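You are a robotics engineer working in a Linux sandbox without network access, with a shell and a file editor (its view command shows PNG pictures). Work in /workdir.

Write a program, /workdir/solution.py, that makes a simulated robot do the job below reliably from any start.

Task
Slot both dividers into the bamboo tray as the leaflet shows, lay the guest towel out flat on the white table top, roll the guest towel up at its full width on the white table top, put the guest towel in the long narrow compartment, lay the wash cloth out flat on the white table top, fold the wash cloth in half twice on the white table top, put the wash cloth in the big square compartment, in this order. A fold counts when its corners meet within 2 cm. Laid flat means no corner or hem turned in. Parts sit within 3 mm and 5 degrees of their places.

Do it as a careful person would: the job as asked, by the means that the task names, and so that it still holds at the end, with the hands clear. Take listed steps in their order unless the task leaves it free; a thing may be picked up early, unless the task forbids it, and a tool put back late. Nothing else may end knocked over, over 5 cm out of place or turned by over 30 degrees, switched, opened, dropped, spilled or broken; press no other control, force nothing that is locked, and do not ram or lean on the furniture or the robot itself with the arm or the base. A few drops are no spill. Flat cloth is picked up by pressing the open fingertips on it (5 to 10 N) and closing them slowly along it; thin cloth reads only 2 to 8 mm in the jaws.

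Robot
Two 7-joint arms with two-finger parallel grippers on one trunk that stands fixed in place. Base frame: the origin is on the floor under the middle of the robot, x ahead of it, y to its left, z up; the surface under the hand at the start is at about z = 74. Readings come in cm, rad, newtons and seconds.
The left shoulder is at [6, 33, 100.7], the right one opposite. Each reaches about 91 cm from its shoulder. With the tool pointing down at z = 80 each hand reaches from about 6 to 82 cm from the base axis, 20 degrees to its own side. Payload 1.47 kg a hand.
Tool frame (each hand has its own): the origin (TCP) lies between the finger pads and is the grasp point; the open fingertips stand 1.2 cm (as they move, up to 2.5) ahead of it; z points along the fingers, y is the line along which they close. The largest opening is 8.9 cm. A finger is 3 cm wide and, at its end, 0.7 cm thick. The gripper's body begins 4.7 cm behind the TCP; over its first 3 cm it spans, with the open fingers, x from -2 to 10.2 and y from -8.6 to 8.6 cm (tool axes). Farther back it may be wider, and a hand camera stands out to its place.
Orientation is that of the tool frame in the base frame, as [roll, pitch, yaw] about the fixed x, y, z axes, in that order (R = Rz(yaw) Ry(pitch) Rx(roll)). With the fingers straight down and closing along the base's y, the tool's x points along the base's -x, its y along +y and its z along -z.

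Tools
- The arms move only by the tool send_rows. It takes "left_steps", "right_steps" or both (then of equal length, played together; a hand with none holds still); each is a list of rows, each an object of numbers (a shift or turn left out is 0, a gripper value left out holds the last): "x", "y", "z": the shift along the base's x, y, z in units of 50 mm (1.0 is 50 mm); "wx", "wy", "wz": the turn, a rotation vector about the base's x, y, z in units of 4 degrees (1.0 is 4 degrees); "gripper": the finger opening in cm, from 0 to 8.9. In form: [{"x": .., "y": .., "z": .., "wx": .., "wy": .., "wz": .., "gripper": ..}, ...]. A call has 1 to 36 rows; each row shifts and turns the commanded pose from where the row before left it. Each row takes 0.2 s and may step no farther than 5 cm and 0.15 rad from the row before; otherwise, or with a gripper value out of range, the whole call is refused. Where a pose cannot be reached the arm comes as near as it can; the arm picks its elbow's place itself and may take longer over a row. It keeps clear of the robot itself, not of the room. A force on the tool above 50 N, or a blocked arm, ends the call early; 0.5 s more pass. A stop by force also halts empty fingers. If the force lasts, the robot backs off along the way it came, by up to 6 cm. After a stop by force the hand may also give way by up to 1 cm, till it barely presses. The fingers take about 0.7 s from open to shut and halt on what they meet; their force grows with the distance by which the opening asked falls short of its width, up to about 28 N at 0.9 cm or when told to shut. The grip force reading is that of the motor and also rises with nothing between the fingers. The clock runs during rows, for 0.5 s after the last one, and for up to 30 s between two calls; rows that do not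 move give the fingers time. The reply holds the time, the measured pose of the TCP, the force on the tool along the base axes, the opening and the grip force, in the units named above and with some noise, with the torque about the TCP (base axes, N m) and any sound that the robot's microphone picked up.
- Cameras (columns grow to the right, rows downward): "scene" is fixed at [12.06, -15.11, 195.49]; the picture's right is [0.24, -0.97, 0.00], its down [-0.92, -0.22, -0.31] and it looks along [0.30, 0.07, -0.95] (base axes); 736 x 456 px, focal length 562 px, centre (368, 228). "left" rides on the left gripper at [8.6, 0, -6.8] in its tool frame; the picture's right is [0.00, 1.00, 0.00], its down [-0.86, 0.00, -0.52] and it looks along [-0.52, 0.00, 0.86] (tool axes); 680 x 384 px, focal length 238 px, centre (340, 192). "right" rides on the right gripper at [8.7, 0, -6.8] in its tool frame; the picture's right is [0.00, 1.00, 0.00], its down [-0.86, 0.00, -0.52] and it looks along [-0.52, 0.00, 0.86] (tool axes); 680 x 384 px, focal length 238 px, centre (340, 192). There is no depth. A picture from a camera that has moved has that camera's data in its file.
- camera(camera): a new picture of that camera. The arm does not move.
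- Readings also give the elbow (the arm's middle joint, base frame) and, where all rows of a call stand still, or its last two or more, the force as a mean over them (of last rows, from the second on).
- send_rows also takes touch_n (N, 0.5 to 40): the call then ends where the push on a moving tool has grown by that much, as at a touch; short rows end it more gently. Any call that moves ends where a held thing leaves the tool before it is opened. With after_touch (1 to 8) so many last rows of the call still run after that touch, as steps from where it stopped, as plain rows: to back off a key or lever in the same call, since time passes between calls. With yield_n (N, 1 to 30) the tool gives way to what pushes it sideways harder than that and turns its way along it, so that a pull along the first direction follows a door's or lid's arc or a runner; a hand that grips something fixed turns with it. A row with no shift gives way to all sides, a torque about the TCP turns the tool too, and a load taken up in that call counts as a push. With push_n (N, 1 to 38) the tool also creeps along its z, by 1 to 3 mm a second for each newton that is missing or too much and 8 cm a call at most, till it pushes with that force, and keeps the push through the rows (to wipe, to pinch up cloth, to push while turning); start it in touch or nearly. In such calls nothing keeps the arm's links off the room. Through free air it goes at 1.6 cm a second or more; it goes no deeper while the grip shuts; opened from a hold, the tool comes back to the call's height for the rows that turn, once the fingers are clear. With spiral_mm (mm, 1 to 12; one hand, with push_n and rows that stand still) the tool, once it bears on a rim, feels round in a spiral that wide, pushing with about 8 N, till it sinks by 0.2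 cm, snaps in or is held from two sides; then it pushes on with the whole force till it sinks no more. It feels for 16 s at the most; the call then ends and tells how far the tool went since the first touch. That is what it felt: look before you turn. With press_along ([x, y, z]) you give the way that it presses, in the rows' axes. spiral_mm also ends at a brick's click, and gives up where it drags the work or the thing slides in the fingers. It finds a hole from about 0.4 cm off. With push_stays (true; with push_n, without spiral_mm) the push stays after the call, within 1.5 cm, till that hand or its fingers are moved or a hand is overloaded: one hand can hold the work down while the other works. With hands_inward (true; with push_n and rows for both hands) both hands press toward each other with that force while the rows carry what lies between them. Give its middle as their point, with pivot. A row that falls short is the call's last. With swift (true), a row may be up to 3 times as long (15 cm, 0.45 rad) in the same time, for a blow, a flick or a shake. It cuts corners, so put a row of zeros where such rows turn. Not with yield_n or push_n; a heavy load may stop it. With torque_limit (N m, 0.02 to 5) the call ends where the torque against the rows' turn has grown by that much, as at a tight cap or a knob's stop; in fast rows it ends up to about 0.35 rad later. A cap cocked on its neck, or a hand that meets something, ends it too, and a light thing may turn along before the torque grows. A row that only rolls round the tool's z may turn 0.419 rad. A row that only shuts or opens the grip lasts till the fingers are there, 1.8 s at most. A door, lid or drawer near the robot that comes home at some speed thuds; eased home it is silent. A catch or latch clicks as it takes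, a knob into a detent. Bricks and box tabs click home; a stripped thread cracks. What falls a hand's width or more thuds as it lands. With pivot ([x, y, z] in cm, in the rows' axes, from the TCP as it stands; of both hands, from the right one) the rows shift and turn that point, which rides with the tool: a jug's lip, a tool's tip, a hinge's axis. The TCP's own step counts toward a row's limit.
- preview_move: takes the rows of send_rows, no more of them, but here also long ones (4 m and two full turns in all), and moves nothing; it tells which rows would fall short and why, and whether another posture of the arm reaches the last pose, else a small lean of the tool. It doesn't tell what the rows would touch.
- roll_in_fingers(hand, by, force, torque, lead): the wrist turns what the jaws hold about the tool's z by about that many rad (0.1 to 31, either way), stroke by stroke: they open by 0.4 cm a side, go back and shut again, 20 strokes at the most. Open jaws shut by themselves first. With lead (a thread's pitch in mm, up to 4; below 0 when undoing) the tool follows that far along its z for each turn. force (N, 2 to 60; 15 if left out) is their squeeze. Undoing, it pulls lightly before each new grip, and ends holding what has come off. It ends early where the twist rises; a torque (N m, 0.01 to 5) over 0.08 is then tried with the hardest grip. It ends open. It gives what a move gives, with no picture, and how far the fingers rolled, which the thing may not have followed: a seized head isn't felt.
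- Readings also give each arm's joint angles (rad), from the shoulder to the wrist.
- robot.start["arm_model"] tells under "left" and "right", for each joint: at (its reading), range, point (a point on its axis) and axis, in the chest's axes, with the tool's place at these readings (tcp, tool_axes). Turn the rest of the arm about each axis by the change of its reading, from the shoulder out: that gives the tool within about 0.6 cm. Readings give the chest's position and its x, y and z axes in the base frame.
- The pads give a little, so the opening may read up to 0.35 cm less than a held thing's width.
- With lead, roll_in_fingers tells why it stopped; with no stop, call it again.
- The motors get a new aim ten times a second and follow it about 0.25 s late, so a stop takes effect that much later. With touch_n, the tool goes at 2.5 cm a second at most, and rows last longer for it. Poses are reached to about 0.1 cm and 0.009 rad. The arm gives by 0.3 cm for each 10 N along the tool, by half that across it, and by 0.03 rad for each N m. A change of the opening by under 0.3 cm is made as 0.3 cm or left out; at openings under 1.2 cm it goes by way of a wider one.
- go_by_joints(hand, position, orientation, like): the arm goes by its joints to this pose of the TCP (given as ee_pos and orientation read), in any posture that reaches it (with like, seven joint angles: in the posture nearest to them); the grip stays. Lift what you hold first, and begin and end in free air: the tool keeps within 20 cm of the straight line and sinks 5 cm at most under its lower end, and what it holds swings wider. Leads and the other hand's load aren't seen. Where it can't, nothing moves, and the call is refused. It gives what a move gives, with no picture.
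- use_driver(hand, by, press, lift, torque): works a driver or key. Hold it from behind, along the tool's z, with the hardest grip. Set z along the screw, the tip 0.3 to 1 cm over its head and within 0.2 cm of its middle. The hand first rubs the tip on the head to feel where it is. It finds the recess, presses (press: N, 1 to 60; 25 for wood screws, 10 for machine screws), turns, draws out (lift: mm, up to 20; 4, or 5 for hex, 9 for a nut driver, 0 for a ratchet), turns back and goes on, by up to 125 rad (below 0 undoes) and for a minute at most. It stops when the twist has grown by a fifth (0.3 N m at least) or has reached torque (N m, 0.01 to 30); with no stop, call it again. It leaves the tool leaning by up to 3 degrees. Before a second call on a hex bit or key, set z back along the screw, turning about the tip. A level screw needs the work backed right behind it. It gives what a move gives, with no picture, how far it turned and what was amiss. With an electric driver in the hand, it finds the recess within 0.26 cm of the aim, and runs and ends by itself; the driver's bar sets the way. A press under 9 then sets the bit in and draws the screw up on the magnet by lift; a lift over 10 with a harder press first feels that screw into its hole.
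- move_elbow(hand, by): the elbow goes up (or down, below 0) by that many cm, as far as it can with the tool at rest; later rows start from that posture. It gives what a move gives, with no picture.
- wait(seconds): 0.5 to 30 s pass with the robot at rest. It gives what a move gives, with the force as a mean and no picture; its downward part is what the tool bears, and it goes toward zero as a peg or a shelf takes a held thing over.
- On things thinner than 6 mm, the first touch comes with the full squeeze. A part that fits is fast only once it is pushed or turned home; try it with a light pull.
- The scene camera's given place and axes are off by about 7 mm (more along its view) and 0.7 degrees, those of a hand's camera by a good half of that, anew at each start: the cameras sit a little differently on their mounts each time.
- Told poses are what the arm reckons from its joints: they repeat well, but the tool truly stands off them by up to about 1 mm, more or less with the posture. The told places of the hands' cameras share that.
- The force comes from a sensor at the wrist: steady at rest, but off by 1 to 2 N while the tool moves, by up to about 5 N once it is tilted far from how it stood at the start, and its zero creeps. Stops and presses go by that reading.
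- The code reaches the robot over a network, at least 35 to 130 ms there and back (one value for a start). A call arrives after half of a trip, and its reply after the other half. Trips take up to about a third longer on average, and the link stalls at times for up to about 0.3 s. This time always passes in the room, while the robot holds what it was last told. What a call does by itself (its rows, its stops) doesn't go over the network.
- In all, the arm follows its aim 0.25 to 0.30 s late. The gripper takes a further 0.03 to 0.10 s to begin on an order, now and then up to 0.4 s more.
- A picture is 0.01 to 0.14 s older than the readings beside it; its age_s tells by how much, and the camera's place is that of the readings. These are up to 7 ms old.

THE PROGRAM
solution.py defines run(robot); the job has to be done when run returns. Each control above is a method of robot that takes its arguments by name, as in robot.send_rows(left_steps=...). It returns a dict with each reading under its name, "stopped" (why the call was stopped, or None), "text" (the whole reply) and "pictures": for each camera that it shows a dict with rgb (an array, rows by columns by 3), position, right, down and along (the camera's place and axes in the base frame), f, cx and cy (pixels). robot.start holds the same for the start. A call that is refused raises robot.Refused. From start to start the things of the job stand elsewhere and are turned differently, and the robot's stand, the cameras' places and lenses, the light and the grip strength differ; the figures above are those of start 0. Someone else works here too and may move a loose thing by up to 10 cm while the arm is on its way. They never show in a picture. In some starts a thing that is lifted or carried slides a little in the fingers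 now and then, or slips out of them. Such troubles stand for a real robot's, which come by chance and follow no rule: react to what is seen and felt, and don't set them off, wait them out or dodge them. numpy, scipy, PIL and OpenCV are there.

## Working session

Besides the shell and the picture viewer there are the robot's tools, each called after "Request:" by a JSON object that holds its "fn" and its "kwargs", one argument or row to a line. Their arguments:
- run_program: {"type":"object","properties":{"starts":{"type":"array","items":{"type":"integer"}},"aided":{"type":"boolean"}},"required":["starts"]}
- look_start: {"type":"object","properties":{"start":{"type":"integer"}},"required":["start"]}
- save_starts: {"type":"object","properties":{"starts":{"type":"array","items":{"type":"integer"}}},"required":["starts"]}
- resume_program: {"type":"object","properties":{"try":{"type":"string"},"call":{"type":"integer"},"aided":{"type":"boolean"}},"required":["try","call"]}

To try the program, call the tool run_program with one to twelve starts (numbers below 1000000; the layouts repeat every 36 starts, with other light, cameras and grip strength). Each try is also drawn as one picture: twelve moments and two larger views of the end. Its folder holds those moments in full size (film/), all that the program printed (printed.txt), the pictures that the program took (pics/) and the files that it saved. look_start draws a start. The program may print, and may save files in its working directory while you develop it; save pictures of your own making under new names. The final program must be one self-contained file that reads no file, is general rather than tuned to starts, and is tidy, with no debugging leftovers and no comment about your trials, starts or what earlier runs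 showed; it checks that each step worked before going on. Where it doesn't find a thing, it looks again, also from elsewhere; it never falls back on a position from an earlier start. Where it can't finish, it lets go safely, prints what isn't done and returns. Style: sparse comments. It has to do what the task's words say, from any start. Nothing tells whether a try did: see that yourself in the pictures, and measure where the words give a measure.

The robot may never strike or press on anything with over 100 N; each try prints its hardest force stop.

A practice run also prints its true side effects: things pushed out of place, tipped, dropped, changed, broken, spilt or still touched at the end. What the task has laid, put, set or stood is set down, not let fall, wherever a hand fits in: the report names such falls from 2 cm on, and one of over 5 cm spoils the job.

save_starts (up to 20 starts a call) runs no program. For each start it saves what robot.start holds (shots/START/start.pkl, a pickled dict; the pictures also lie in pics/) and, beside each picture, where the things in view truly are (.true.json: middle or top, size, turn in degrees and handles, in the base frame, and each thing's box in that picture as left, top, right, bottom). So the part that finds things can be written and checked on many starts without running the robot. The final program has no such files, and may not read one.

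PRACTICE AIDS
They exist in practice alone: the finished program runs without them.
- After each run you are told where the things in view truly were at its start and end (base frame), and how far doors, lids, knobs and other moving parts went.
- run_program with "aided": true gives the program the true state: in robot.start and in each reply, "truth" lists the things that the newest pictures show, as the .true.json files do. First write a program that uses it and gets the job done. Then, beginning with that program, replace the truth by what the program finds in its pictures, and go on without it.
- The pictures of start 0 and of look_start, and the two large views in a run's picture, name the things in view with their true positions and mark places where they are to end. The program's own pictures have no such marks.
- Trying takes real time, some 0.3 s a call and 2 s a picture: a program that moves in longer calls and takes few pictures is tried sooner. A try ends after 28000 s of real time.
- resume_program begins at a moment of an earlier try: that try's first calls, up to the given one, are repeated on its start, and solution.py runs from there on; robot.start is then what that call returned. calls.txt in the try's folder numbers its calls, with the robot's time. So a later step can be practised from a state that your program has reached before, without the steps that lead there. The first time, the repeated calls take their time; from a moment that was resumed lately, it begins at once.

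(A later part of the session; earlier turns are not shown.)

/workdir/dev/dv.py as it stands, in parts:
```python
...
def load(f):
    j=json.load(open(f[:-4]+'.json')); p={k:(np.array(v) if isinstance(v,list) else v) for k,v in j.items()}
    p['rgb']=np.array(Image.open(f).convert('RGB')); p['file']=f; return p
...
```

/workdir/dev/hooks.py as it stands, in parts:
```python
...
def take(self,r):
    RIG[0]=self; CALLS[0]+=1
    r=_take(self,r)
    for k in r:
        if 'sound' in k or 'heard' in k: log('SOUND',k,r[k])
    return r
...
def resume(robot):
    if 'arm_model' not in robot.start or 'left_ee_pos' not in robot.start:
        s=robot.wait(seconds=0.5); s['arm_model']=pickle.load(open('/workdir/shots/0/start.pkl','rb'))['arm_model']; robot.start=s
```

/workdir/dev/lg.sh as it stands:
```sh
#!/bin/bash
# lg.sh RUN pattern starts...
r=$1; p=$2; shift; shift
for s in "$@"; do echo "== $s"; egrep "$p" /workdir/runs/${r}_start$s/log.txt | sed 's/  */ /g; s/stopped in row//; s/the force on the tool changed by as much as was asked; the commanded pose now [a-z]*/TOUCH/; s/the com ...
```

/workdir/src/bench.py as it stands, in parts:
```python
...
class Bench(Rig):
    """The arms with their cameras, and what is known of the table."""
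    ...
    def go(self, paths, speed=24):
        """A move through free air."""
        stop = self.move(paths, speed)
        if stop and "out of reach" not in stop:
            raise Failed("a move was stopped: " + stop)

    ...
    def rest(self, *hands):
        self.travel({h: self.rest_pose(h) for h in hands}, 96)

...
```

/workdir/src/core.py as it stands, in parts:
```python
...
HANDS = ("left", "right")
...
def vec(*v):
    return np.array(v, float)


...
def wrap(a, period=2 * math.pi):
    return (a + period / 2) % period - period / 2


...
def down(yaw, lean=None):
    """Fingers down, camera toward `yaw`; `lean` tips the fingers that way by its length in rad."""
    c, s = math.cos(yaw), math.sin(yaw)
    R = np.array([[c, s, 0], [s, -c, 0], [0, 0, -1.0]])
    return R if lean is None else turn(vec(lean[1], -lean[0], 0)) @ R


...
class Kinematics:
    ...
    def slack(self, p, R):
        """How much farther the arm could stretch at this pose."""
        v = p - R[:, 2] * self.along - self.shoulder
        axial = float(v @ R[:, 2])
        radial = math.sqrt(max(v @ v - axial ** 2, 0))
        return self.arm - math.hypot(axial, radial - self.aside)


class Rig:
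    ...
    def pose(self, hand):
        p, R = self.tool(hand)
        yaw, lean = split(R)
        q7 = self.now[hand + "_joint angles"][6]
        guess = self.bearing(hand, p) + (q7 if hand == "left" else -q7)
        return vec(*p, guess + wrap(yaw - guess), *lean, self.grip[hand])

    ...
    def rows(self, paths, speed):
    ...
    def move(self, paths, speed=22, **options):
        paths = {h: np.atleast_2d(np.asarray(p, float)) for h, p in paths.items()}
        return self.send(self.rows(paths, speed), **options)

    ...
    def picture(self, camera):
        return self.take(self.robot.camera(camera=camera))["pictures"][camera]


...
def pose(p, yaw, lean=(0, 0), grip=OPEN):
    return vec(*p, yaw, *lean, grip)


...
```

Request:
{"fn": "run_program", "kwargs": {
  "starts": [41,51,53,62,45,76],
  "aided": true
}}

```text
start 41: the program ran to its end; ended at 159 s after 110 calls; force stops 0; side effects: none; picture: runs/025_start41/film.png
truly, at the start (base frame, cm): bamboo tray middle [44.3, -43.4, 76.2], turned 87.0 degrees; long divider middle [60.7, -8.3, 76.9], turned -98.0 degrees; short divider middle [56.2, -7.7, 76.9], turned -98.0 degrees; guest towel middle [36.6, 28.4, 76.2], its own corners [[25.5, 24.4, 74.4], [39.5, 18.8, 77.1], [49.3, 18.1, 74.4], [27.7, 30.9, 78.6]], 29% lying open; white table top top [59.0, -10.0, 74.0], turned -90.0 degrees; long narrow compartment top [43.9, -53.4, 74.6], turned 87.0 degrees; wash cloth middle [65.3, 15.6, 76.1], its own corners [[75.6, 7.0, 74.3], [67.3, 18.0, 74.2], [64.4, 26.2, 74.3], [56.7, 7.7, 74.7]], 33% lying open; big square compartment top [51.0, -38.6, 74.6], turned 87.0 degrees; divider rack middle [58.6, -8.8, 74.9], turned -98.0 degrees
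truly, at the end (base frame, cm): bamboo tray middle [44.3, -43.4, 76.2], turned 87.0 degrees; long divider middle [44.1, -48.0, 77.1], turned 177.0 degrees; short divider middle [40.7, -38.1, 77.1], turned -93.0 degrees; guest towel middle [36.6, 28.4, 76.2], its own corners [[25.5, 24.4, 74.4], [39.5, 18.8, 77.1], [49.3, 18.1, 74.4], [27.7, 30.9, 78.6]], 29% lying open; white table top top [59.0, -10.0, 74.0], turned -90.0 degrees; long narrow compartment top [43.8, -53.5, 74.6], turned 87.0 degrees; wash cloth middle [65.3, 15.6, 76.1], its own corners [[75.6, 7.0, 74.3], [67.3, 18.0, 74.2], [64.4, 26.2, 74.3], [56.7, 7.7, 74.7]], 33% lying open; big square compartment top [51.1, -38.7, 74.6], turned 87.0 degrees; divider rack middle [58.4, -8.8, 74.9], turned -99.0 degrees
OK

start 51: the program ran to its end; ended at 229 s after 167 calls; force stops 0; side effects: none; picture: runs/025_start51/film.png
truly, at the start (base frame, cm): bamboo tray middle [49.8, -34.6, 76.2], turned -9.0 degrees; long divider middle [75.4, -0.2, 76.9], turned -80.0 degrees; short divider middle [70.9, -0.9, 76.9], turned -80.0 degrees; guest towel middle [42.2, 45.4, 76.2], its own corners [[31.0, 41.8, 74.4], [45.3, 35.6, 76.8], [54.6, 35.0, 74.6], [33.8, 48.6, 78.9]], 29% lying open; white table top top [64.0, 5.0, 74.0], turned -90.0 degrees; long narrow compartment top [39.9, -33.1, 74.6], turned -9.0 degrees; wash cloth middle [74.1, 36.8, 76.0], its own corners [[76.8, 23.7, 74.3], [76.8, 37.3, 74.3], [79.1, 45.8, 74.5], [62.2, 35.3, 74.8]], 32% lying open; big square compartment top [53.8, -41.8, 74.6], turned -9.0 degrees; divider rack middle [73.4, -1.3, 74.9], turned -80.0 degrees
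truly, at the end (base frame, cm): bamboo tray middle [49.9, -34.8, 76.2], turned -8.0 degrees; long divider middle [45.3, -34.1, 77.1], turned 81.0 degrees; short divider middle [71.3, -0.9, 76.9], turned -81.0 degrees; guest towel middle [42.2, 45.4, 76.2], its own corners [[31.0, 41.8, 74.4], [45.3, 35.6, 76.8], [54.6, 35.0, 74.6], [33.8, 48.6, 78.9]], 29% lying open; white table top top [64.0, 5.0, 74.0], turned -90.0 degrees; long narrow compartment top [39.9, -33.4, 74.6], turned -8.0 degrees; wash cloth middle [74.1, 36.8, 76.0], its own corners [[76.8, 23.7, 74.3], [76.8, 37.3, 74.3], [79.1, 45.8, 74.5], [62.2, 35.3, 74.8]], 32% lying open; big square compartment top [53.9, -42.0, 74.6], turned -8.0 degrees; divider rack middle [73.9, -1.2, 74.9], turned -81.0 degrees; leaflet middle [81.5, -41.1, 87.3], turned -86.0 degrees
FAILED the short divider is not in its slots

start 53: the program ran to its end; ended at 81 s after 49 calls; force stops 0; side effects: none; picture: runs/025_start53/film.png
truly, at the start (base frame, cm): bamboo tray middle [45.7, -37.9, 76.2], turned -6.0 degrees; long divider middle [79.9, -5.0, 76.5], turned 83.0 degrees; short divider middle [57.4, -3.4, 76.9], turned -76.0 degrees; guest towel middle [37.4, 35.3, 76.1], its own corners [[27.1, 29.7, 74.4], [41.8, 25.9, 77.0], [50.4, 27.1, 74.9], [29.8, 38.8, 76.8]], 29% lying open; white table top top [59.0, 0.0, 74.0], turned -90.0 degrees; long narrow compartment top [35.7, -36.8, 74.6], turned -6.0 degrees; wash cloth middle [64.2, 30.9, 76.1], its own corners [[71.9, 19.9, 74.3], [66.1, 32.9, 74.3], [64.2, 41.6, 74.8], [56.6, 25.8, 74.8]], 29% lying open; big square compartment top [50.1, -44.9, 74.6], turned -6.0 degrees; divider rack middle [60.0, -3.5, 74.9], turned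 -76.0 degrees
truly, at the end (base frame, cm): bamboo tray middle [45.7, -37.9, 76.2], turned -6.0 degrees; long divider middle [78.8, -4.9, 74.7], turned 82.0 degrees; short divider middle [57.4, -3.4, 76.9], turned -76.0 degrees; guest towel middle [37.4, 35.3, 76.1], its own corners [[27.1, 29.7, 74.4], [41.8, 25.9, 77.0], [50.4, 27.1, 74.9], [29.8, 38.8, 76.8]], 29% lying open; white table top top [59.0, 0.0, 74.0], turned -90.0 degrees; long narrow compartment top [35.7, -36.8, 74.6], turned -6.0 degrees; wash cloth middle [64.2, 30.9, 76.1], its own corners [[71.9, 19.9, 74.3], [66.1, 32.9, 74.3], [64.2, 41.6, 74.8], [56.6, 25.8, 74.8]], 29% lying open; big square compartment top [50.1, -44.9, 74.6], turned -6.0 degrees; divider rack middle [60.0, -3.5, 74.9], turned -76.0 degrees; leaflet middle [78.6, -44.7, 87.3], turned -90.0 degrees
FAILED flat

start 62: the program ran to its end; ended at 213 s after 149 calls; force stops 0; side effects: none; picture: runs/025_start62/film.png
truly, at the start (base frame, cm): bamboo tray middle [58.8, -41.8, 76.2], turned -6.0 degrees; long divider middle [85.6, 0.8, 76.5], turned -80.0 degrees; short divider middle [68.0, 0.3, 76.9], turned -114.0 degrees; guest towel middle [47.7, 35.3, 76.2], its own corners [[36.5, 32.6, 74.5], [47.0, 25.0, 77.1], [58.9, 24.5, 74.7], [39.0, 38.6, 78.8]], 28% lying open; white table top top [69.0, 0.0, 74.0], turned -90.0 degrees; long narrow compartment top [48.8, -40.8, 74.6], turned -6.0 degrees; wash cloth middle [75.1, 29.1, 76.1], its own corners [[82.5, 17.8, 74.3], [77.5, 31.2, 74.2], [75.8, 39.5, 74.7], [67.6, 24.5, 74.8]], 30% lying open; big square compartment top [63.2, -48.8, 74.6], turned -6.0 degrees; divider rack middle [70.0, -1.4, 74.9], turned -114.0 degrees
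truly, at the end (base frame, cm): bamboo tray middle [58.7, -41.9, 76.2], turned -5.0 degrees; long divider middle [54.1, -41.5, 77.1], turned 85.0 degrees; short divider middle [64.1, -38.7, 77.1], turned 175.0 degrees; guest towel middle [47.7, 35.3, 76.2], its own corners [[36.5, 32.6, 74.5], [47.0, 25.0, 77.1], [58.9, 24.5, 74.7], [39.0, 38.6, 78.8]], 28% lying open; white table top top [69.0, 0.0, 74.0], turned -90.0 degrees; long narrow compartment top [48.7, -41.0, 74.6], turned -5.0 degrees; wash cloth middle [75.1, 29.1, 76.1], its own corners [[82.5, 17.8, 74.3], [77.5, 31.2, 74.2], [75.8, 39.5, 74.7], [67.6, 24.5, 74.8]], 30% lying open; big square compartment top [63.2, -48.9, 74.6], turned -5.0 degrees; leaflet middle [90.1, -41.3, 87.3], turned -95.0 degrees
OK

start 45: the program ran to its end; ended at 176 s after 115 calls; force stops 0; side effects: none; picture: runs/025_start45/film.png
truly, at the start (base frame, cm): bamboo tray middle [58.7, -56.5, 76.2], turned -92.0 degrees; long divider middle [73.7, -20.2, 76.9], turned -103.0 degrees; short divider middle [69.2, -19.2, 76.9], turned -103.0 degrees; guest towel middle [51.4, 25.8, 76.2], its own corners [[40.2, 21.6, 74.5], [55.9, 18.2, 76.0], [64.3, 16.1, 74.5], [43.3, 29.0, 78.9]], 28% lying open; white table top top [74.0, -10.0, 74.0], turned -90.0 degrees; long narrow compartment top [59.0, -46.5, 74.6], turned -92.0 degrees; wash cloth middle [78.6, 20.5, 76.1], its own corners [[87.7, 11.1, 74.3], [80.4, 22.7, 74.3], [78.5, 30.2, 74.9], [71.7, 14.7, 74.8]], 28% lying open; big square compartment top [52.0, -61.4, 74.6], turned -92.0 degrees
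truly, at the end (base frame, cm): bamboo tray middle [58.8, -56.4, 76.2], turned -92.0 degrees; long divider middle [59.0, -51.8, 77.1], turned -2.0 degrees; short divider middle [62.6, -61.5, 77.1], turned 88.0 degrees; guest towel middle [51.4, 25.8, 76.2], its own corners [[40.2, 21.6, 74.5], [55.9, 18.2, 76.0], [64.3, 16.1, 74.5], [43.3, 29.0, 78.9]], 28% lying open; white table top top [74.0, -10.0, 74.0], turned -90.0 degrees; long narrow compartment top [59.1, -46.4, 74.6], turned -92.0 degrees; wash cloth middle [78.6, 20.5, 76.1], its own corners [[87.7, 11.1, 74.3], [80.4, 22.7, 74.3], [78.5, 30.2, 74.9], [71.7, 14.7, 74.8]], 28% lying open; big square compartment top [52.2, -61.3, 74.6], turned -92.0 degrees
OK

start 76: the program ran to its end; ended at 172 s after 117 calls; force stops 0; side effects: none; picture: runs/025_start76/film.png
truly, at the start (base frame, cm): bamboo tray middle [54.8, -59.0, 76.2], turned -75.0 degrees; long divider middle [67.0, -10.5, 76.9], turned -80.0 degrees; short divider middle [62.4, -11.3, 76.9], turned -80.0 degrees; guest towel middle [48.7, 22.0, 76.2], its own corners [[37.5, 18.1, 74.5], [51.7, 12.2, 76.8], [61.2, 11.9, 74.4], [40.8, 24.8, 78.7]], 28% lying open; white table top top [69.0, -15.0, 74.0], turned -90.0 degrees; long narrow compartment top [52.2, -49.3, 74.6], turned -75.0 degrees; wash cloth middle [76.2, 11.2, 76.0], its own corners [[81.3, -0.6, 74.3], [78.8, 12.7, 74.2], [79.7, 21.6, 74.3], [65.2, 7.1, 74.8]], 32% lying open; big square compartment top [49.9, -65.6, 74.6], turned -75.0 degrees; divider rack middle [65.0, -11.6, 74.9], turned -80.0 degrees
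truly, at the end (base frame, cm): bamboo tray middle [54.9, -59.0, 76.2], turned -75.0 degrees; long divider middle [53.7, -54.5, 77.1], turned 15.0 degrees; short divider middle [59.9, -62.9, 77.1], turned 105.0 degrees; guest towel middle [48.7, 22.0, 76.2], its own corners [[37.5, 18.1, 74.5], [51.7, 12.2, 76.8], [61.2, 11.9, 74.4], [40.8, 24.8, 78.7]], 28% lying open; white table top top [69.0, -15.0, 74.0], turned -90.0 degrees; long narrow compartment top [52.3, -49.2, 74.6], turned -75.0 degrees; wash cloth middle [76.2, 11.2, 76.0], its own corners [[81.3, -0.6, 74.3], [78.8, 12.7, 74.2], [79.7, 21.6, 74.3], [65.2, 7.1, 74.8]], 32% lying open; big square compartment top [49.9, -65.5, 74.6], turned -75.0 degrees
OK
```

```bash
cd /workdir; W=150 dev/lg.sh 025 '.' 76 | grep -v feel | head -50;  W=170 dev/lg.sh 025 'locate|hold|aim|slot|seated|SLIP|square' 51 53 62
```

```text
== 76
[20 36s] calibrate ('Box([54.69 -59.02 76.25],-75.3)', ([54.8, -59.0, 76.2], -75.0, 0))
[29 46s] locate -> Box([67.16 -10.54 76.84],-80.2) ([67.0, -10.5, 76.9], -80.0, 0)
[37 59s] take_hold held [-0.01 0. 2.3] w 0.6 est Box([67.14 -10.55 76.78],-80.4) true ([66.7, -10.5, 76.9], -80.0, 0)
[43 69s] aim held [-0.01 0.07 2.3] w 0.6 est Box([53.2 -54.27 88.62],15.1) true ([53.2, -54.6, 88.5], 15.0, 0)
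[47 75s] STOP {'touch_n': 11}  13 (right hand): TOUCH(([50.89, -44.47, 83.42]), ([-0.5, -0.2, 1.3]))
[48 76s] square_up [-0.01 0.07 2.42]
[55 84s] step [53.39 -54.17 83.4] [-0.1 -0.1 -0.4]
[56 85s] step [53.44 -54.19 83.36] [-0.3 -0.5 -0.3]
[57 86s] step [53.53 -54.09 83.46] [-0.3 -0.7 0.]
[58 87s] step [53.77 -54.1 83.41] [-0.2 -0.3 -0.3]
[59 87s] step [53.76 -54.08 83.38] [-0.4 0.1 -0.3]
[60 88s] step [53.9 -54.06 83.45] [-0.2 0. -0.5]
[61 89s] step [53.92 -54.07 83.44] [-0.2 -0.2 -0.5]
[62 90s] step [54. -54.04 83.39] [-1.8 -0.5 0.1]
[65 95s] STOP {'touch_n': 12}  7 (right hand): TOUCH (([53.76, -54.19, 79.5]), ([-0.6, 0.1, 0.6]))
[65 95s] slot -> True 0.4
[69 102s] seated -> True (([53.7, -54.6, 77.1], 15.0, 0), 'Box([53.46 -54.19 77.1],14.6)')
[78 115s] locate -> Box([62.16 -11.44 76.83],99.3) ([62.3, -11.3, 76.9], -80.0, 0)
[86 128s] take_hold held [-0.14 0. 2.3] w 0.6 est Box([62.19 -11.43 76.75],99.4) true ([62.2, -11.3, 76.9], -80.0, 0)
[92 138s] aim held [-0.14 0.17 2.3] w 0.6 est Box([59.4 -62.97 88.73],-75.2) true ([59.6, -63.1, 88.9], 105.0, 0)
[96 145s] STOP {'touch_n': 11}  14 (right hand): TOUCH(([40.19, -69.08, 83.11]), ([-0.7, -0.6, 0.3]))
[97 146s] square_up [-0.14 0.17 2.11]
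[104 154s] step [60.01 -63.04 83.89] [-0.3 -0.5 0.3]
[105 155s] step [59.83 -62.91 83.73] [0. -0.4 0.]
[106 156s] step [59.91 -62.85 83.83] [-0.3 -0.3 -0.2]
[107 157s] step [59.89 -62.72 83.93] [-0.3 -0.5 -0.3]
[108 157s] step [59.84 -62.61 83.8] [-0.4 -0.5 -0.1]
[109 158s] step [59.82 -62.64 83.88] [-0.5 -0.3 -0.3]
[110 159s] step [59.77 -62.5 83.85] [0.3 -2.3 0.7]
[113 164s] STOP {'touch_n': 12}  7 (right hand): TOUCH (([59.96, -62.9 , 79.24]), ([-0.3, -0.2, 0.9]))
[113 164s] slot -> True 0.4
[117 172s] seated -> True (([59.9, -62.9, 77.1], 105.0, 0), 'Box([59.74 -62.89 77.1],-75.2)')
== 51
[29 45s] locate -> Box([75.83 -0.16 76.69],-80.5) ([75.4, -0.2, 76.9], -80.0, 0)
[37 58s] take_hold held [0.02 0. 2.3] w 0.6 est Box([75.99 -0.13 76.81],-80.7) true ([75.6, -0.2, 77.0], -81.0, 11)
[43 70s] aim held [0.02 0.01 2.3] w 0.6 est Box([44.86 -33.91 88.77],81.0) true ([45.3, -34.1, 88.9], 81.0, 0)
[48 77s] square_up [0.02 0.01 2.12]
[61 92s] slot -> True 0.4
[65 101s] seated -> True (([45.3, -34.1, 77.1], 81.0, 0), 'Box([44.92 -34.19 77.1],81.6)')
[74 113s] locate -> Box([71.39 -0.9 76.71],99.1) ([71.3, -0.9, 76.9], -81.0, 0)
[91 134s] locate -> Box([71.35 -0.94 76.79],99.2) ([71.3, -0.9, 76.9], -81.0, 0)
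[108 154s] locate -> Box([71.39 -1. 76.78],99.3) ([71.3, -0.9, 76.9], -81.0, 0)
[125 174s] locate -> Box([71.41 -1. 76.75],99.2) ([71.3, -0.9, 76.9], -81.0, 0)
[142 196s] locate -> Box([71.4 -0.94 76.76],99.3) ([71.3, -0.9, 76.9], -81.0, 0)
[159 218s] locate -> Box([71.47 -0.94 76.69],99.3) ([71.3, -0.9, 76.9], -81.0, 0)
[167 229s] FAILED the short divider is not in its slots
== 53
[29 48s] locate -> Box([79.36 -5.19 76.32],82.9) ([79.9, -5.0, 76.5], 83.0, 0)
[37 64s] take_hold held [-0.02 0. 2.3] w 0.6 est Box([79.58 -5.22 76.34],82.6) true ([79.9, -5.1, 76.6], 83.0, 18)
[39 66s] SLIPPED  2 (right hand): the held thing left (([77.24, -4.89, 83.83]), 0.0)
[49 81s] locate -> Box([78.64 -4.94 74.24],82.0) ([78.8, -4.9, 74.7], 82.0, 90)
== 62
[29 47s] locate -> Box([85.98 0.69 76.38],-80.2) ([85.6, 0.8, 76.5], -80.0, 0)
[37 60s] take_hold held [0.04 0. 2.3] w 0.61 est Box([86.75 0.82 76.7],-80.4) true ([86.5, 0.8, 76.3], -82.0, 45)
[43 72s] aim held [0.04 0.06 2.3] w 0.61 est Box([53.67 -41.23 88.72],83.9) true ([54.1, -41.3, 88.6], 84.0, 2)
[48 80s] square_up [0.04 0.06 2.37]
[62 95s] slot -> False 0.4
[66 98s] aim held [0.04 0.05 2.37] w 0.61 est Box([53.84 -41.28 88.6],84.8) true ([54.3, -41.3, 88.6], 85.0, 0)
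[71 106s] square_up [0.04 0.05 2.38]
[77 114s] slot -> False 0.65
[81 117s] aim held [0.04 0.07 2.38] w 0.61 est Box([53.79 -41.42 88.65],84.6) true ([54.3, -41.5, 88.6], 85.0, 0)
[86 125s] square_up [0.04 0.07 2.36]
[98 140s] slot -> True 0.2
[102 147s] seated -> True (([54.3, -41.5, 77.1], 85.0, 0), 'Box([53.8 -41.48 77.1],84.4)')
[111 158s] locate -> Box([67.95 0.23 76.8],66.3) ([68.0, 0.3, 76.9], -114.0, 0)
[119 171s] take_hold held [0.03 0. 2.3] w 0.61 est Box([68.04 0.19 76.76],66.1) true ([68.0, 0.2, 76.9], -114.0, 0)
[125 180s] aim held [0.03 -0.05 2.3] w 0.61 est Box([64.11 -38.73 88.71],-5.7) true ([64.1, -38.8, 88.8], 174.0, 0)
[130 188s] square_up [0.03 -0.05 2.84]
[145 206s] slot -> True 0.4
[149 213s] seated -> True (([64.1, -38.7, 77.1], 175.0, 0), 'Box([64.09 -38.63 77.1],-5.5)')
```

```bash
cd /workdir; W=170 dev/lg.sh 025 '.' 51 | sed -n '/^\[74/,/^\[108/p'; sed -n 72,90p runs/025_start51/calls.txt | cut -c1-200; W=170 dev/lg.sh 025 '.' 62 | sed -n '/^\[48/,/^\[98/p' | grep -v step
```

```text
[74 113s] locate -> Box([71.39 -0.9 76.71],99.1) ([71.3, -0.9, 76.9], -81.0, 0)
[75 118s] STOP {} right hand out of reach, approached as far as the arm can (([68.41, -1.9 , 92.01]), ([0.4, -0.8, -0.3]))
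[78 120s] STOP {} right hand out of reach, approached as far as the arm can (([68.49, -2. , 91.66]), ([0.7, -0.2, -0.1]))
[79 121s] STOP {} right hand out of reach, approached as far as the arm can (([68.63, -2. , 91.33]), ([0.7, -0.5, -0.3]))
[80 122s] STOP {} right hand out of reach, approached as far as the arm can (([68.63, -1.95, 90.97]), ([0.5, -0.4, -0.6]))
[81 123s] STOP {'touch_n': 5} right hand out of reach, approached as far as the arm can (([68.93, -2.11, 90.09]), ([0.7, -0.7, -0.4]))
[82 124s] STOP {} right hand out of reach, approached as far as the arm can (([68.93, -2.1 , 90.13]), ([0.3, -0.5, -0.1]))
[83 124s] STOP {} right hand out of reach, approached as far as the arm can (([68.64, -2.38, 92.4]), ([0.7, -0.8, 0.2]))
[91 134s] locate -> Box([71.35 -0.94 76.79],99.2) ([71.3, -0.9, 76.9], -81.0, 0)
[92 138s] STOP {} right hand out of reach, approached as far as the arm can (([68.35, -1.97, 91.91]), ([0.7, -0.9, -0.1]))
[95 141s] STOP {} right hand out of reach, approached as far as the arm can (([68.5 , -1.97, 91.57]), ([0.5, -0.8, -0.3]))
[96 141s] STOP {} right hand out of reach, approached as far as the arm can (([68.57, -2.02, 91.28]), ([0.5, -0.6, 0.]))
[97 142s] STOP {} right hand out of reach, approached as far as the arm can (([68.79, -2.17, 90.83]), ([0.9, -0.6, -0.1]))
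[98 143s] STOP {'touch_n': 5} right hand out of reach, approached as far as the arm can (([69. , -2.26, 89.98]), ([0.7, -0.3, -0.3]))
[99 144s] STOP {} right hand out of reach, approached as far as the arm can (([69. , -2.25, 90.]), ([0.7, -0.2, -0.3]))
[100 145s] STOP {} right hand out of reach, approached as far as the arm can (([68.71, -2.53, 92.46]), ([0.6, -0.7, 0.]))
[108 154s] locate -> Box([71.39 -1. 76.78],99.3) ([71.3, -0.9, 76.9], -81.0, 0)
72 112.1 s send_rows
73 112.9 s send_rows
74 112.9 s camera
75 117.6 s send_rows
76 118.4 s send_rows
77 118.5 s camera
78 119.8 s send_rows
79 120.7 s send_rows
80 121.5 s send_rows
81 122.6 s send_rows
82 123.6 s send_rows
83 124.4 s send_rows
84 125.2 s send_rows
85 125.3 s camera
86 129.7 s send_rows
87 130.5 s send_rows
88 130.6 s camera
89 132.8 s send_rows
90 133.6 s send_rows
[48 80s] square_up [0.04 0.06 2.37]
[52 84s] feel -> ([0. 0.1 -0.4], [-0.02 0. 0.]) 
[54 87s] feel -> ([-0.6 0.1 -0.6], [-0.02 -0.03 -0.04]) 
[62 95s] feel -> ([-0.1 -0.1 -0.9], [-0.01 0.01 0.15]) 
[62 95s] slot -> False 0.4
[66 98s] aim held [0.04 0.05 2.37] w 0.61 est Box([53.84 -41.28 88.6],84.8) true ([54.3, -41.3, 88.6], 85.0, 0)
[70 105s] STOP {'touch_n': 11}  12 (right hand): TOUCH(([43.77, -40.44, 83.38]), ([-0.7, 0.2, 1.]))
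[71 106s] square_up [0.04 0.05 2.38]
[75 111s] feel -> ([-0.2 0.1 -0.6], [-0.02 -0.02 0.01]) 
[77 114s] feel -> ([-0.2 1. -0.5], [0.1 -0.03 -0.01]) 
[77 114s] slot -> False 0.65
[81 117s] aim held [0.04 0.07 2.38] w 0.61 est Box([53.79 -41.42 88.65],84.6) true ([54.3, -41.5, 88.6], 85.0, 0)
[85 124s] STOP {'touch_n': 11}  13 (right hand): TOUCH(([43.78, -40.35, 83.36]), ([-0.4, 0. , 0.9]))
[86 125s] square_up [0.04 0.07 2.36]
[90 129s] feel -> ([-0.1 0.5 -0.8], [-0.08 -0.02 0.]) 
[92 132s] feel -> ([-0.1 0.1 -0.7], [-0.02 0. 0.]) 
[97 137s] feel -> ([0. 0.1 -0.8], [-0.03 -0.01 0.]) 
[98 140s] STOP {'touch_n': 12}  7 (right hand): TOUCH (([53.88, -41.34, 79.45]), ([-0.3, 0.3, 0.4]))
```

```bash
cd /workdir; python3 - <<'E'
import pickle,numpy as np
np.set_printoptions(precision=2,suppress=True)
m=pickle.load(open('/workdir/shots/0/start.pkl','rb'))['arm_model']
for h in m:
    for k,v in m[h].items(): print(h,k,np.array(v).tolist())
E
cat > solution_div.py < solution.py
cat > solution.py <<'E'
import sys; sys.path[:0]=['/workdir/dev']
from hooks import *
from wood import *
def run(robot):
    resume(robot); b=Bench(robot)
    print(b.now['text'][:900])
    P=b.pose('right'); print(P,b.slack('right',P))
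    for z in (89,84,80):
        Q=pose((71.3,-1,z),P[3]); print(b.slack('right',Q))
        r=robot.preview_move(right_steps=b.rows({'right':[Q]},24)['right']); print(r['text'][:700])
E
```

```text
left at [0.91141, -0.34191, -0.25744, 2.07537, -0.08692, 1.39853, -2.45795]
left range [[-3.05433, 3.05433], [-2.02458, 2.05949], [-3.05433, 3.05433], [-0.05236, 3.15905], [-3.05433, 3.05433], [-1.65806, 3.10669], [-3.05433, 3.05433]]
left point [[6.0, 33.0, 0.0], [6.0, 33.0, 0.0], [-0.02, 40.76, 27.6], [3.97, 37.8, 29.31], [31.59, 16.19, 31.03], [31.59, 16.19, 31.03], [37.48, 11.39, 21.33]]
left axis [[0.0, 0.0, -1.0], [0.7903, 0.6127, 0.0], [0.2054, -0.265, -0.9421], [0.6174, 0.782, -0.0854], [-0.7641, 0.6219, 0.1717], [0.6313, 0.7755, 0.0002], [0.0, -0.0003, 1.0]]
left slides [False, False, False, False, False, False, False]
left tcp [37.48, 11.4, 6.35]
left tool_axes [[-1.0, -0.0005, 0.0], [-0.0005, 1.0, 0.0003], [0.0, 0.0003, -1.0]]
right at [1.30865, -0.42673, -1.05243, 2.13367, -0.38799, 1.25262, -2.71678]
right range [[-3.05433, 3.05433], [-2.02458, 2.05949], [-3.05433, 3.05433], [-0.05236, 3.15905], [-3.05433, 3.05433], [-1.65806, 3.10669], [-3.05433, 3.05433]]
right point [[6.0, -33.0, 0.0], [6.0, -33.0, 0.0], [2.86, -44.71, 26.67], [7.88, -43.61, 27.75], [40.77, -31.95, 23.87], [40.77, -31.95, 23.87], [47.7, -28.82, 14.17]]
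right axis [[0.0, 0.0, 1.0], [-0.9658, 0.2591, 0.0], [-0.1072, -0.3997, 0.9104], [-0.2736, 0.8921, 0.3595], [0.8656, 0.3913, -0.3124], [-0.412, 0.9112, 0.0], [0.0005, 0.0002, -1.0]]
right slides [False, False, False, False, False, False, False]
right tcp [47.71, -28.82, -0.81]
right tool_axes [[-1.0, 0.0003, -0.0005], [0.0003, 1.0, 0.0002], [0.0005, 0.0002, -1.0]]
```

Request:
{"fn": "resume_program", "kwargs": {
  "try": "runs/025_start51",
  "call": 79
}}

```text
start 51: the program ran to its end; ended at 121 s after 3 calls; force stops 0; side effects: none; picture: runs/026_start51/film.png
truly, at the start (base frame, cm): bamboo tray middle [49.8, -34.6, 76.2], turned -9.0 degrees; long divider middle [75.4, -0.2, 76.9], turned -80.0 degrees; short divider middle [70.9, -0.9, 76.9], turned -80.0 degrees; guest towel middle [42.2, 45.4, 76.2], its own corners [[31.0, 41.8, 74.4], [45.3, 35.6, 76.8], [54.6, 35.0, 74.6], [33.8, 48.6, 78.9]], 29% lying open; white table top top [64.0, 5.0, 74.0], turned -90.0 degrees; long narrow compartment top [39.9, -33.1, 74.6], turned -9.0 degrees; wash cloth middle [74.1, 36.8, 76.0], its own corners [[76.8, 23.7, 74.3], [76.8, 37.3, 74.3], [79.1, 45.8, 74.5], [62.2, 35.3, 74.8]], 32% lying open; big square compartment top [53.8, -41.8, 74.6], turned -9.0 degrees; divider rack middle [73.4, -1.3, 74.9], turned -80.0 degrees
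truly, at the end (base frame, cm): bamboo tray middle [49.9, -34.8, 76.2], turned -8.0 degrees; long divider middle [45.3, -34.1, 77.1], turned 81.0 degrees; short divider middle [71.3, -0.9, 76.9], turned -81.0 degrees; guest towel middle [42.2, 45.4, 76.2], its own corners [[31.0, 41.8, 74.4], [45.3, 35.6, 76.8], [54.6, 35.0, 74.6], [33.8, 48.6, 78.9]], 29% lying open; white table top top [64.0, 5.0, 74.0], turned -90.0 degrees; long narrow compartment top [39.9, -33.4, 74.6], turned -8.0 degrees; wash cloth middle [74.1, 36.8, 76.0], its own corners [[76.8, 23.7, 74.3], [76.8, 37.3, 74.3], [79.1, 45.8, 74.5], [62.2, 35.3, 74.8]], 32% lying open; big square compartment top [53.9, -42.0, 74.6], turned -8.0 degrees; divider rack middle [73.9, -1.2, 74.9], turned -81.0 degrees; leaflet middle [81.5, -41.1, 87.3], turned -86.0 degrees
t: 120.7
left_ee_pos: [28.08, 59.97, 106.06]
left_orientation: [-3.138, -0.002, 0.682]
left_force: [0.2, -0.1, -0.1]
left_wrist_torque: [0.01, 0.03, 0.0]
left_grip_width: 8.89
left_grasp_force: 0.1
left_joint angles: [-0.063, -0.579, -0.618, 2.189, -0.328, 1.449, 0.124]
left_elbow: [-6.59, 35.3, 127.58]
right_ee_pos: [68.64, -1.98, 91.32]
right_orientation: [3.035, -0.016, 1.623]
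right_force: [0.7, -0.5, -0.3]
right_wrist_torque: [0.08, 0.1, 0.01]
right_grip_width: 3.28
right_grasp_force: 0.0
right_joint angles: [3.056, -1.29, -1.593, 0.974, -1.395, 1.627, -0.728]
right_elbow: [34.5, -30.2, 108.72]
right hand out of reach, approached as far as the arm can: row 1 (row 1: joint 1 at its end (1 is at the shoulder); short by 1.0 cm and 0.017 rad)
right joints allow a turn about the tool's z of: [3.665, -2.269]
chest position: [0.01, -0.01, 100.7]
chest axes: [[1.0, 0.0, 0.0], [0.0, 1.0, 0.0]
[68.64 -1.98 91.32  1.62  0.11  0.02  3.28] 3.422523605447722
-1.4964542864232868
right hand would fall short: row 1 (row 1: joint 1 at its end (1 is at the shoulder); short by 3.7 cm and 0.105 rad; no clear posture reaches the last pose from here; it does with the tool turned by [0.384, -0.349, 0.0] rad about the base axes)
-0.7029372634503801
right hand would fall short: row 1, 2 (row 1: joint 1 at its end (1 is at the shoulder); short by 3.7 cm and 0.052 rad; no clear posture reaches the last pose from here; it does with the tool turned by [0.192, -0.175, 0.0] rad about the base axes)
-0.33767623517621814
right hand would fall short: row 1, 2, 3 (row 1: joint 1 at its end (1 is at the shoulder); short by 3.4 cm and 0.035 rad; no clear posture reaches the last pose from here; it does with the tool turned by [0.192, -0.175, 0.0] rad about the base axes)
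```

```bash
cd /workdir; cat > solution.py <<'E'
import sys; sys.path[:0]=['/workdir/dev']
from hooks import *
from wood import *
def run(robot):
    b=Bench(robot)
    b.rest('left','right')
    def show(tag):
        print(tag,*[f"{h[0]} {b.pose(h)[:3].round(0)} q{np.round(b.now[h+'_joint angles'],1)}" for h in HANDS],round(b.now['t']))
    show('rest')
    for h in HANDS:
        q=np.array(b.now[h+'_joint angles']); q2=q.copy(); q2[0]=wrap(q[0]+math.pi); q2[1]=-q[1]; q2[2]=wrap(q[2]+math.pi)
        p=vec(52,33 if h=='left' else -33,104); R=down(0.0)
        b.go({h:pose(p,0)}); show('front')
        q=np.array(b.now[h+'_joint angles']); q2=q.copy(); q2[0]=wrap(q[0]+math.pi); q2[1]=-q[1]; q2[2]=wrap(q[2]+math.pi)
        try:
            r=b.take(robot.go_by_joints(hand=h,position=list(b.now[h+'_ee_pos']),orientation=list(b.now[h+'_orientation']),like=list(map(float,q2)))); print(r['stopped'])
        except robot.Refused as e: print(e)
        show('flip')
    b.picture('scene')
    for L,R in (((50,40,90),(50,15,90)),((60,30,90),(62,8,90)),((30,30,90),(30,10,90)),((28,60,106),(28,-62,106)),((42,30,125),(42,-30,125)),((60,-10,90),(50,-50,90)),((30,10,90),(28,-30,90)),((65,20,90),(65,-5,90))):
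        r=b.move({'left':pose(L,1.0),'right':pose(R,-1.0)}); show(str(r)[:30])
    b.picture('scene')
E
```

```text
(no output)
```

Request:
{"fn": "run_program", "kwargs": {
  "starts": [51]
}}

```text
start 51: the program ran to its end; ended at 48 s after 15 calls; force stops 0; side effects: none; picture: runs/027_start51/film.png
truly, at the start (base frame, cm): bamboo tray middle [49.8, -34.6, 76.2], turned -9.0 degrees; long divider middle [75.4, -0.2, 76.9], turned -80.0 degrees; short divider middle [70.9, -0.9, 76.9], turned -80.0 degrees; guest towel middle [42.2, 45.4, 76.2], its own corners [[31.0, 41.8, 74.4], [45.3, 35.6, 76.8], [54.6, 35.0, 74.6], [33.8, 48.6, 78.9]], 29% lying open; white table top top [64.0, 5.0, 74.0], turned -90.0 degrees; long narrow compartment top [39.9, -33.1, 74.6], turned -9.0 degrees; wash cloth middle [74.1, 36.8, 76.0], its own corners [[76.8, 23.7, 74.3], [76.8, 37.3, 74.3], [79.1, 45.8, 74.5], [62.2, 35.3, 74.8]], 32% lying open; big square compartment top [53.8, -41.8, 74.6], turned -9.0 degrees; divider rack middle [73.4, -1.3, 74.9], turned -80.0 degrees
truly, at the end (base frame, cm): bamboo tray middle [49.8, -34.6, 76.2], turned -9.0 degrees; long divider middle [75.4, -0.2, 76.9], turned -80.0 degrees; short divider middle [70.9, -0.9, 76.9], turned -80.0 degrees; guest towel middle [42.2, 45.4, 76.2], its own corners [[31.0, 41.8, 74.4], [45.3, 35.6, 76.8], [54.6, 35.0, 74.6], [33.8, 48.6, 78.9]], 29% lying open; white table top top [64.0, 5.0, 74.0], turned -90.0 degrees; long narrow compartment top [39.9, -33.1, 74.6], turned -9.0 degrees; wash cloth middle [74.1, 36.8, 76.0], its own corners [[76.8, 23.7, 74.3], [76.8, 37.3, 74.3], [79.1, 45.8, 74.5], [62.2, 35.3, 74.8]], 32% lying open; big square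 compartment top [53.8, -41.8, 74.6], turned -9.0 degrees; divider rack middle [73.4, -1.3, 74.9], turned -80.0 degrees; leaflet middle [81.5, -41.1, 87.3], turned -86.0 degrees
rest l [ 28.  60. 106.] q[-0.2 -0.5 -0.6  2.2 -0.3  1.4  0.1] r [ 28. -62. 106.] q[-0.5 -0.4 -0.3  2.2 -0.1  1.4 -0.1] 6
front l [ 52.  33. 104.] q[ 0.3 -0.1 -0.2  1.9 -0.   1.3  0. ] r [ 28. -62. 106.] q[-0.5 -0.4 -0.3  2.2 -0.1  1.4 -0.1] 9
None
flip l [ 52.  33. 104.] q[-2.6  0.1  2.6  1.9 -0.   1.3  0. ] r [ 28. -62. 106.] q[-0.5 -0.4 -0.3  2.2 -0.1  1.4 -0.1] 14
front l [ 52.  33. 104.] q[-2.6  0.1  2.6  1.9 -0.   1.3  0. ] r [ 52. -33. 104.] q[-0.1 -0.1  0.1  1.9  0.   1.3 -0. ] 17
None
flip l [ 52.  33. 104.] q[-2.6  0.1  2.6  1.9 -0.   1.3  0. ] r [ 52. -33. 104.] q[ 2.8  0.1 -2.9  1.9  0.   1.3 -0. ] 21
None l [50. 40. 90.] q[-2.6 -0.   2.4  2.2 -0.   0.9  0.8] r [50. 15. 90.] q[ 1.4  0.9 -1.   1.2  0.7  1.4  1.5] 25
None l [60. 30. 90.] q[-2.5 -0.4  2.5  1.8  0.3  1.   0.9] r [62.  8. 90.] q[ 1.   1.1 -0.9  0.8  0.7  1.5  1.4] 26
None l [30. 30. 90.] q[-2.5  0.9  2.6  2.9 -0.4  1.1  1.5] r [30. 10. 90.] q[ 2.3  0.5 -1.3  2.   0.6  1.1  1.6] 29
None l [ 28.  60. 106.] q[-2.6  0.9  2.3  2.1 -0.7  1.7  0.8] r [ 28. -62. 106.] q[ 1.6  0.4 -2.7  2.2  0.2  1.4 -0.1] 33
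None l [ 42.  30. 125.] q[-2.3  0.3  2.6  1.4 -0.1  1.9  1.2] r [ 42. -30. 125.] q[ 1.7  0.5 -2.2  1.4  0.5  2.1  0.6] 37
None l [ 60. -10.  90.] q[-2.2 -1.   2.6  0.9  0.4  1.4  1.5] r [ 50. -50.  90.] q[ 0.9  0.4 -1.4  2.1  0.4  1.   0.3] 41
None l [30. 10. 90.] q[-1.8  0.5  2.5  2.6 -0.3  0.9  2. ] r [ 28. -30.  90.] q[ 2.4  1.2 -2.4  2.9  0.7  1.4  0.5] 44
None l [65. 20. 90.] q[-2.3 -0.7  2.3  1.5  0.5  1.2  0.9] r [65. -5. 90.] q[ 1.1  1.  -1.2  1.2  1.   1.5  1. ] 48
```

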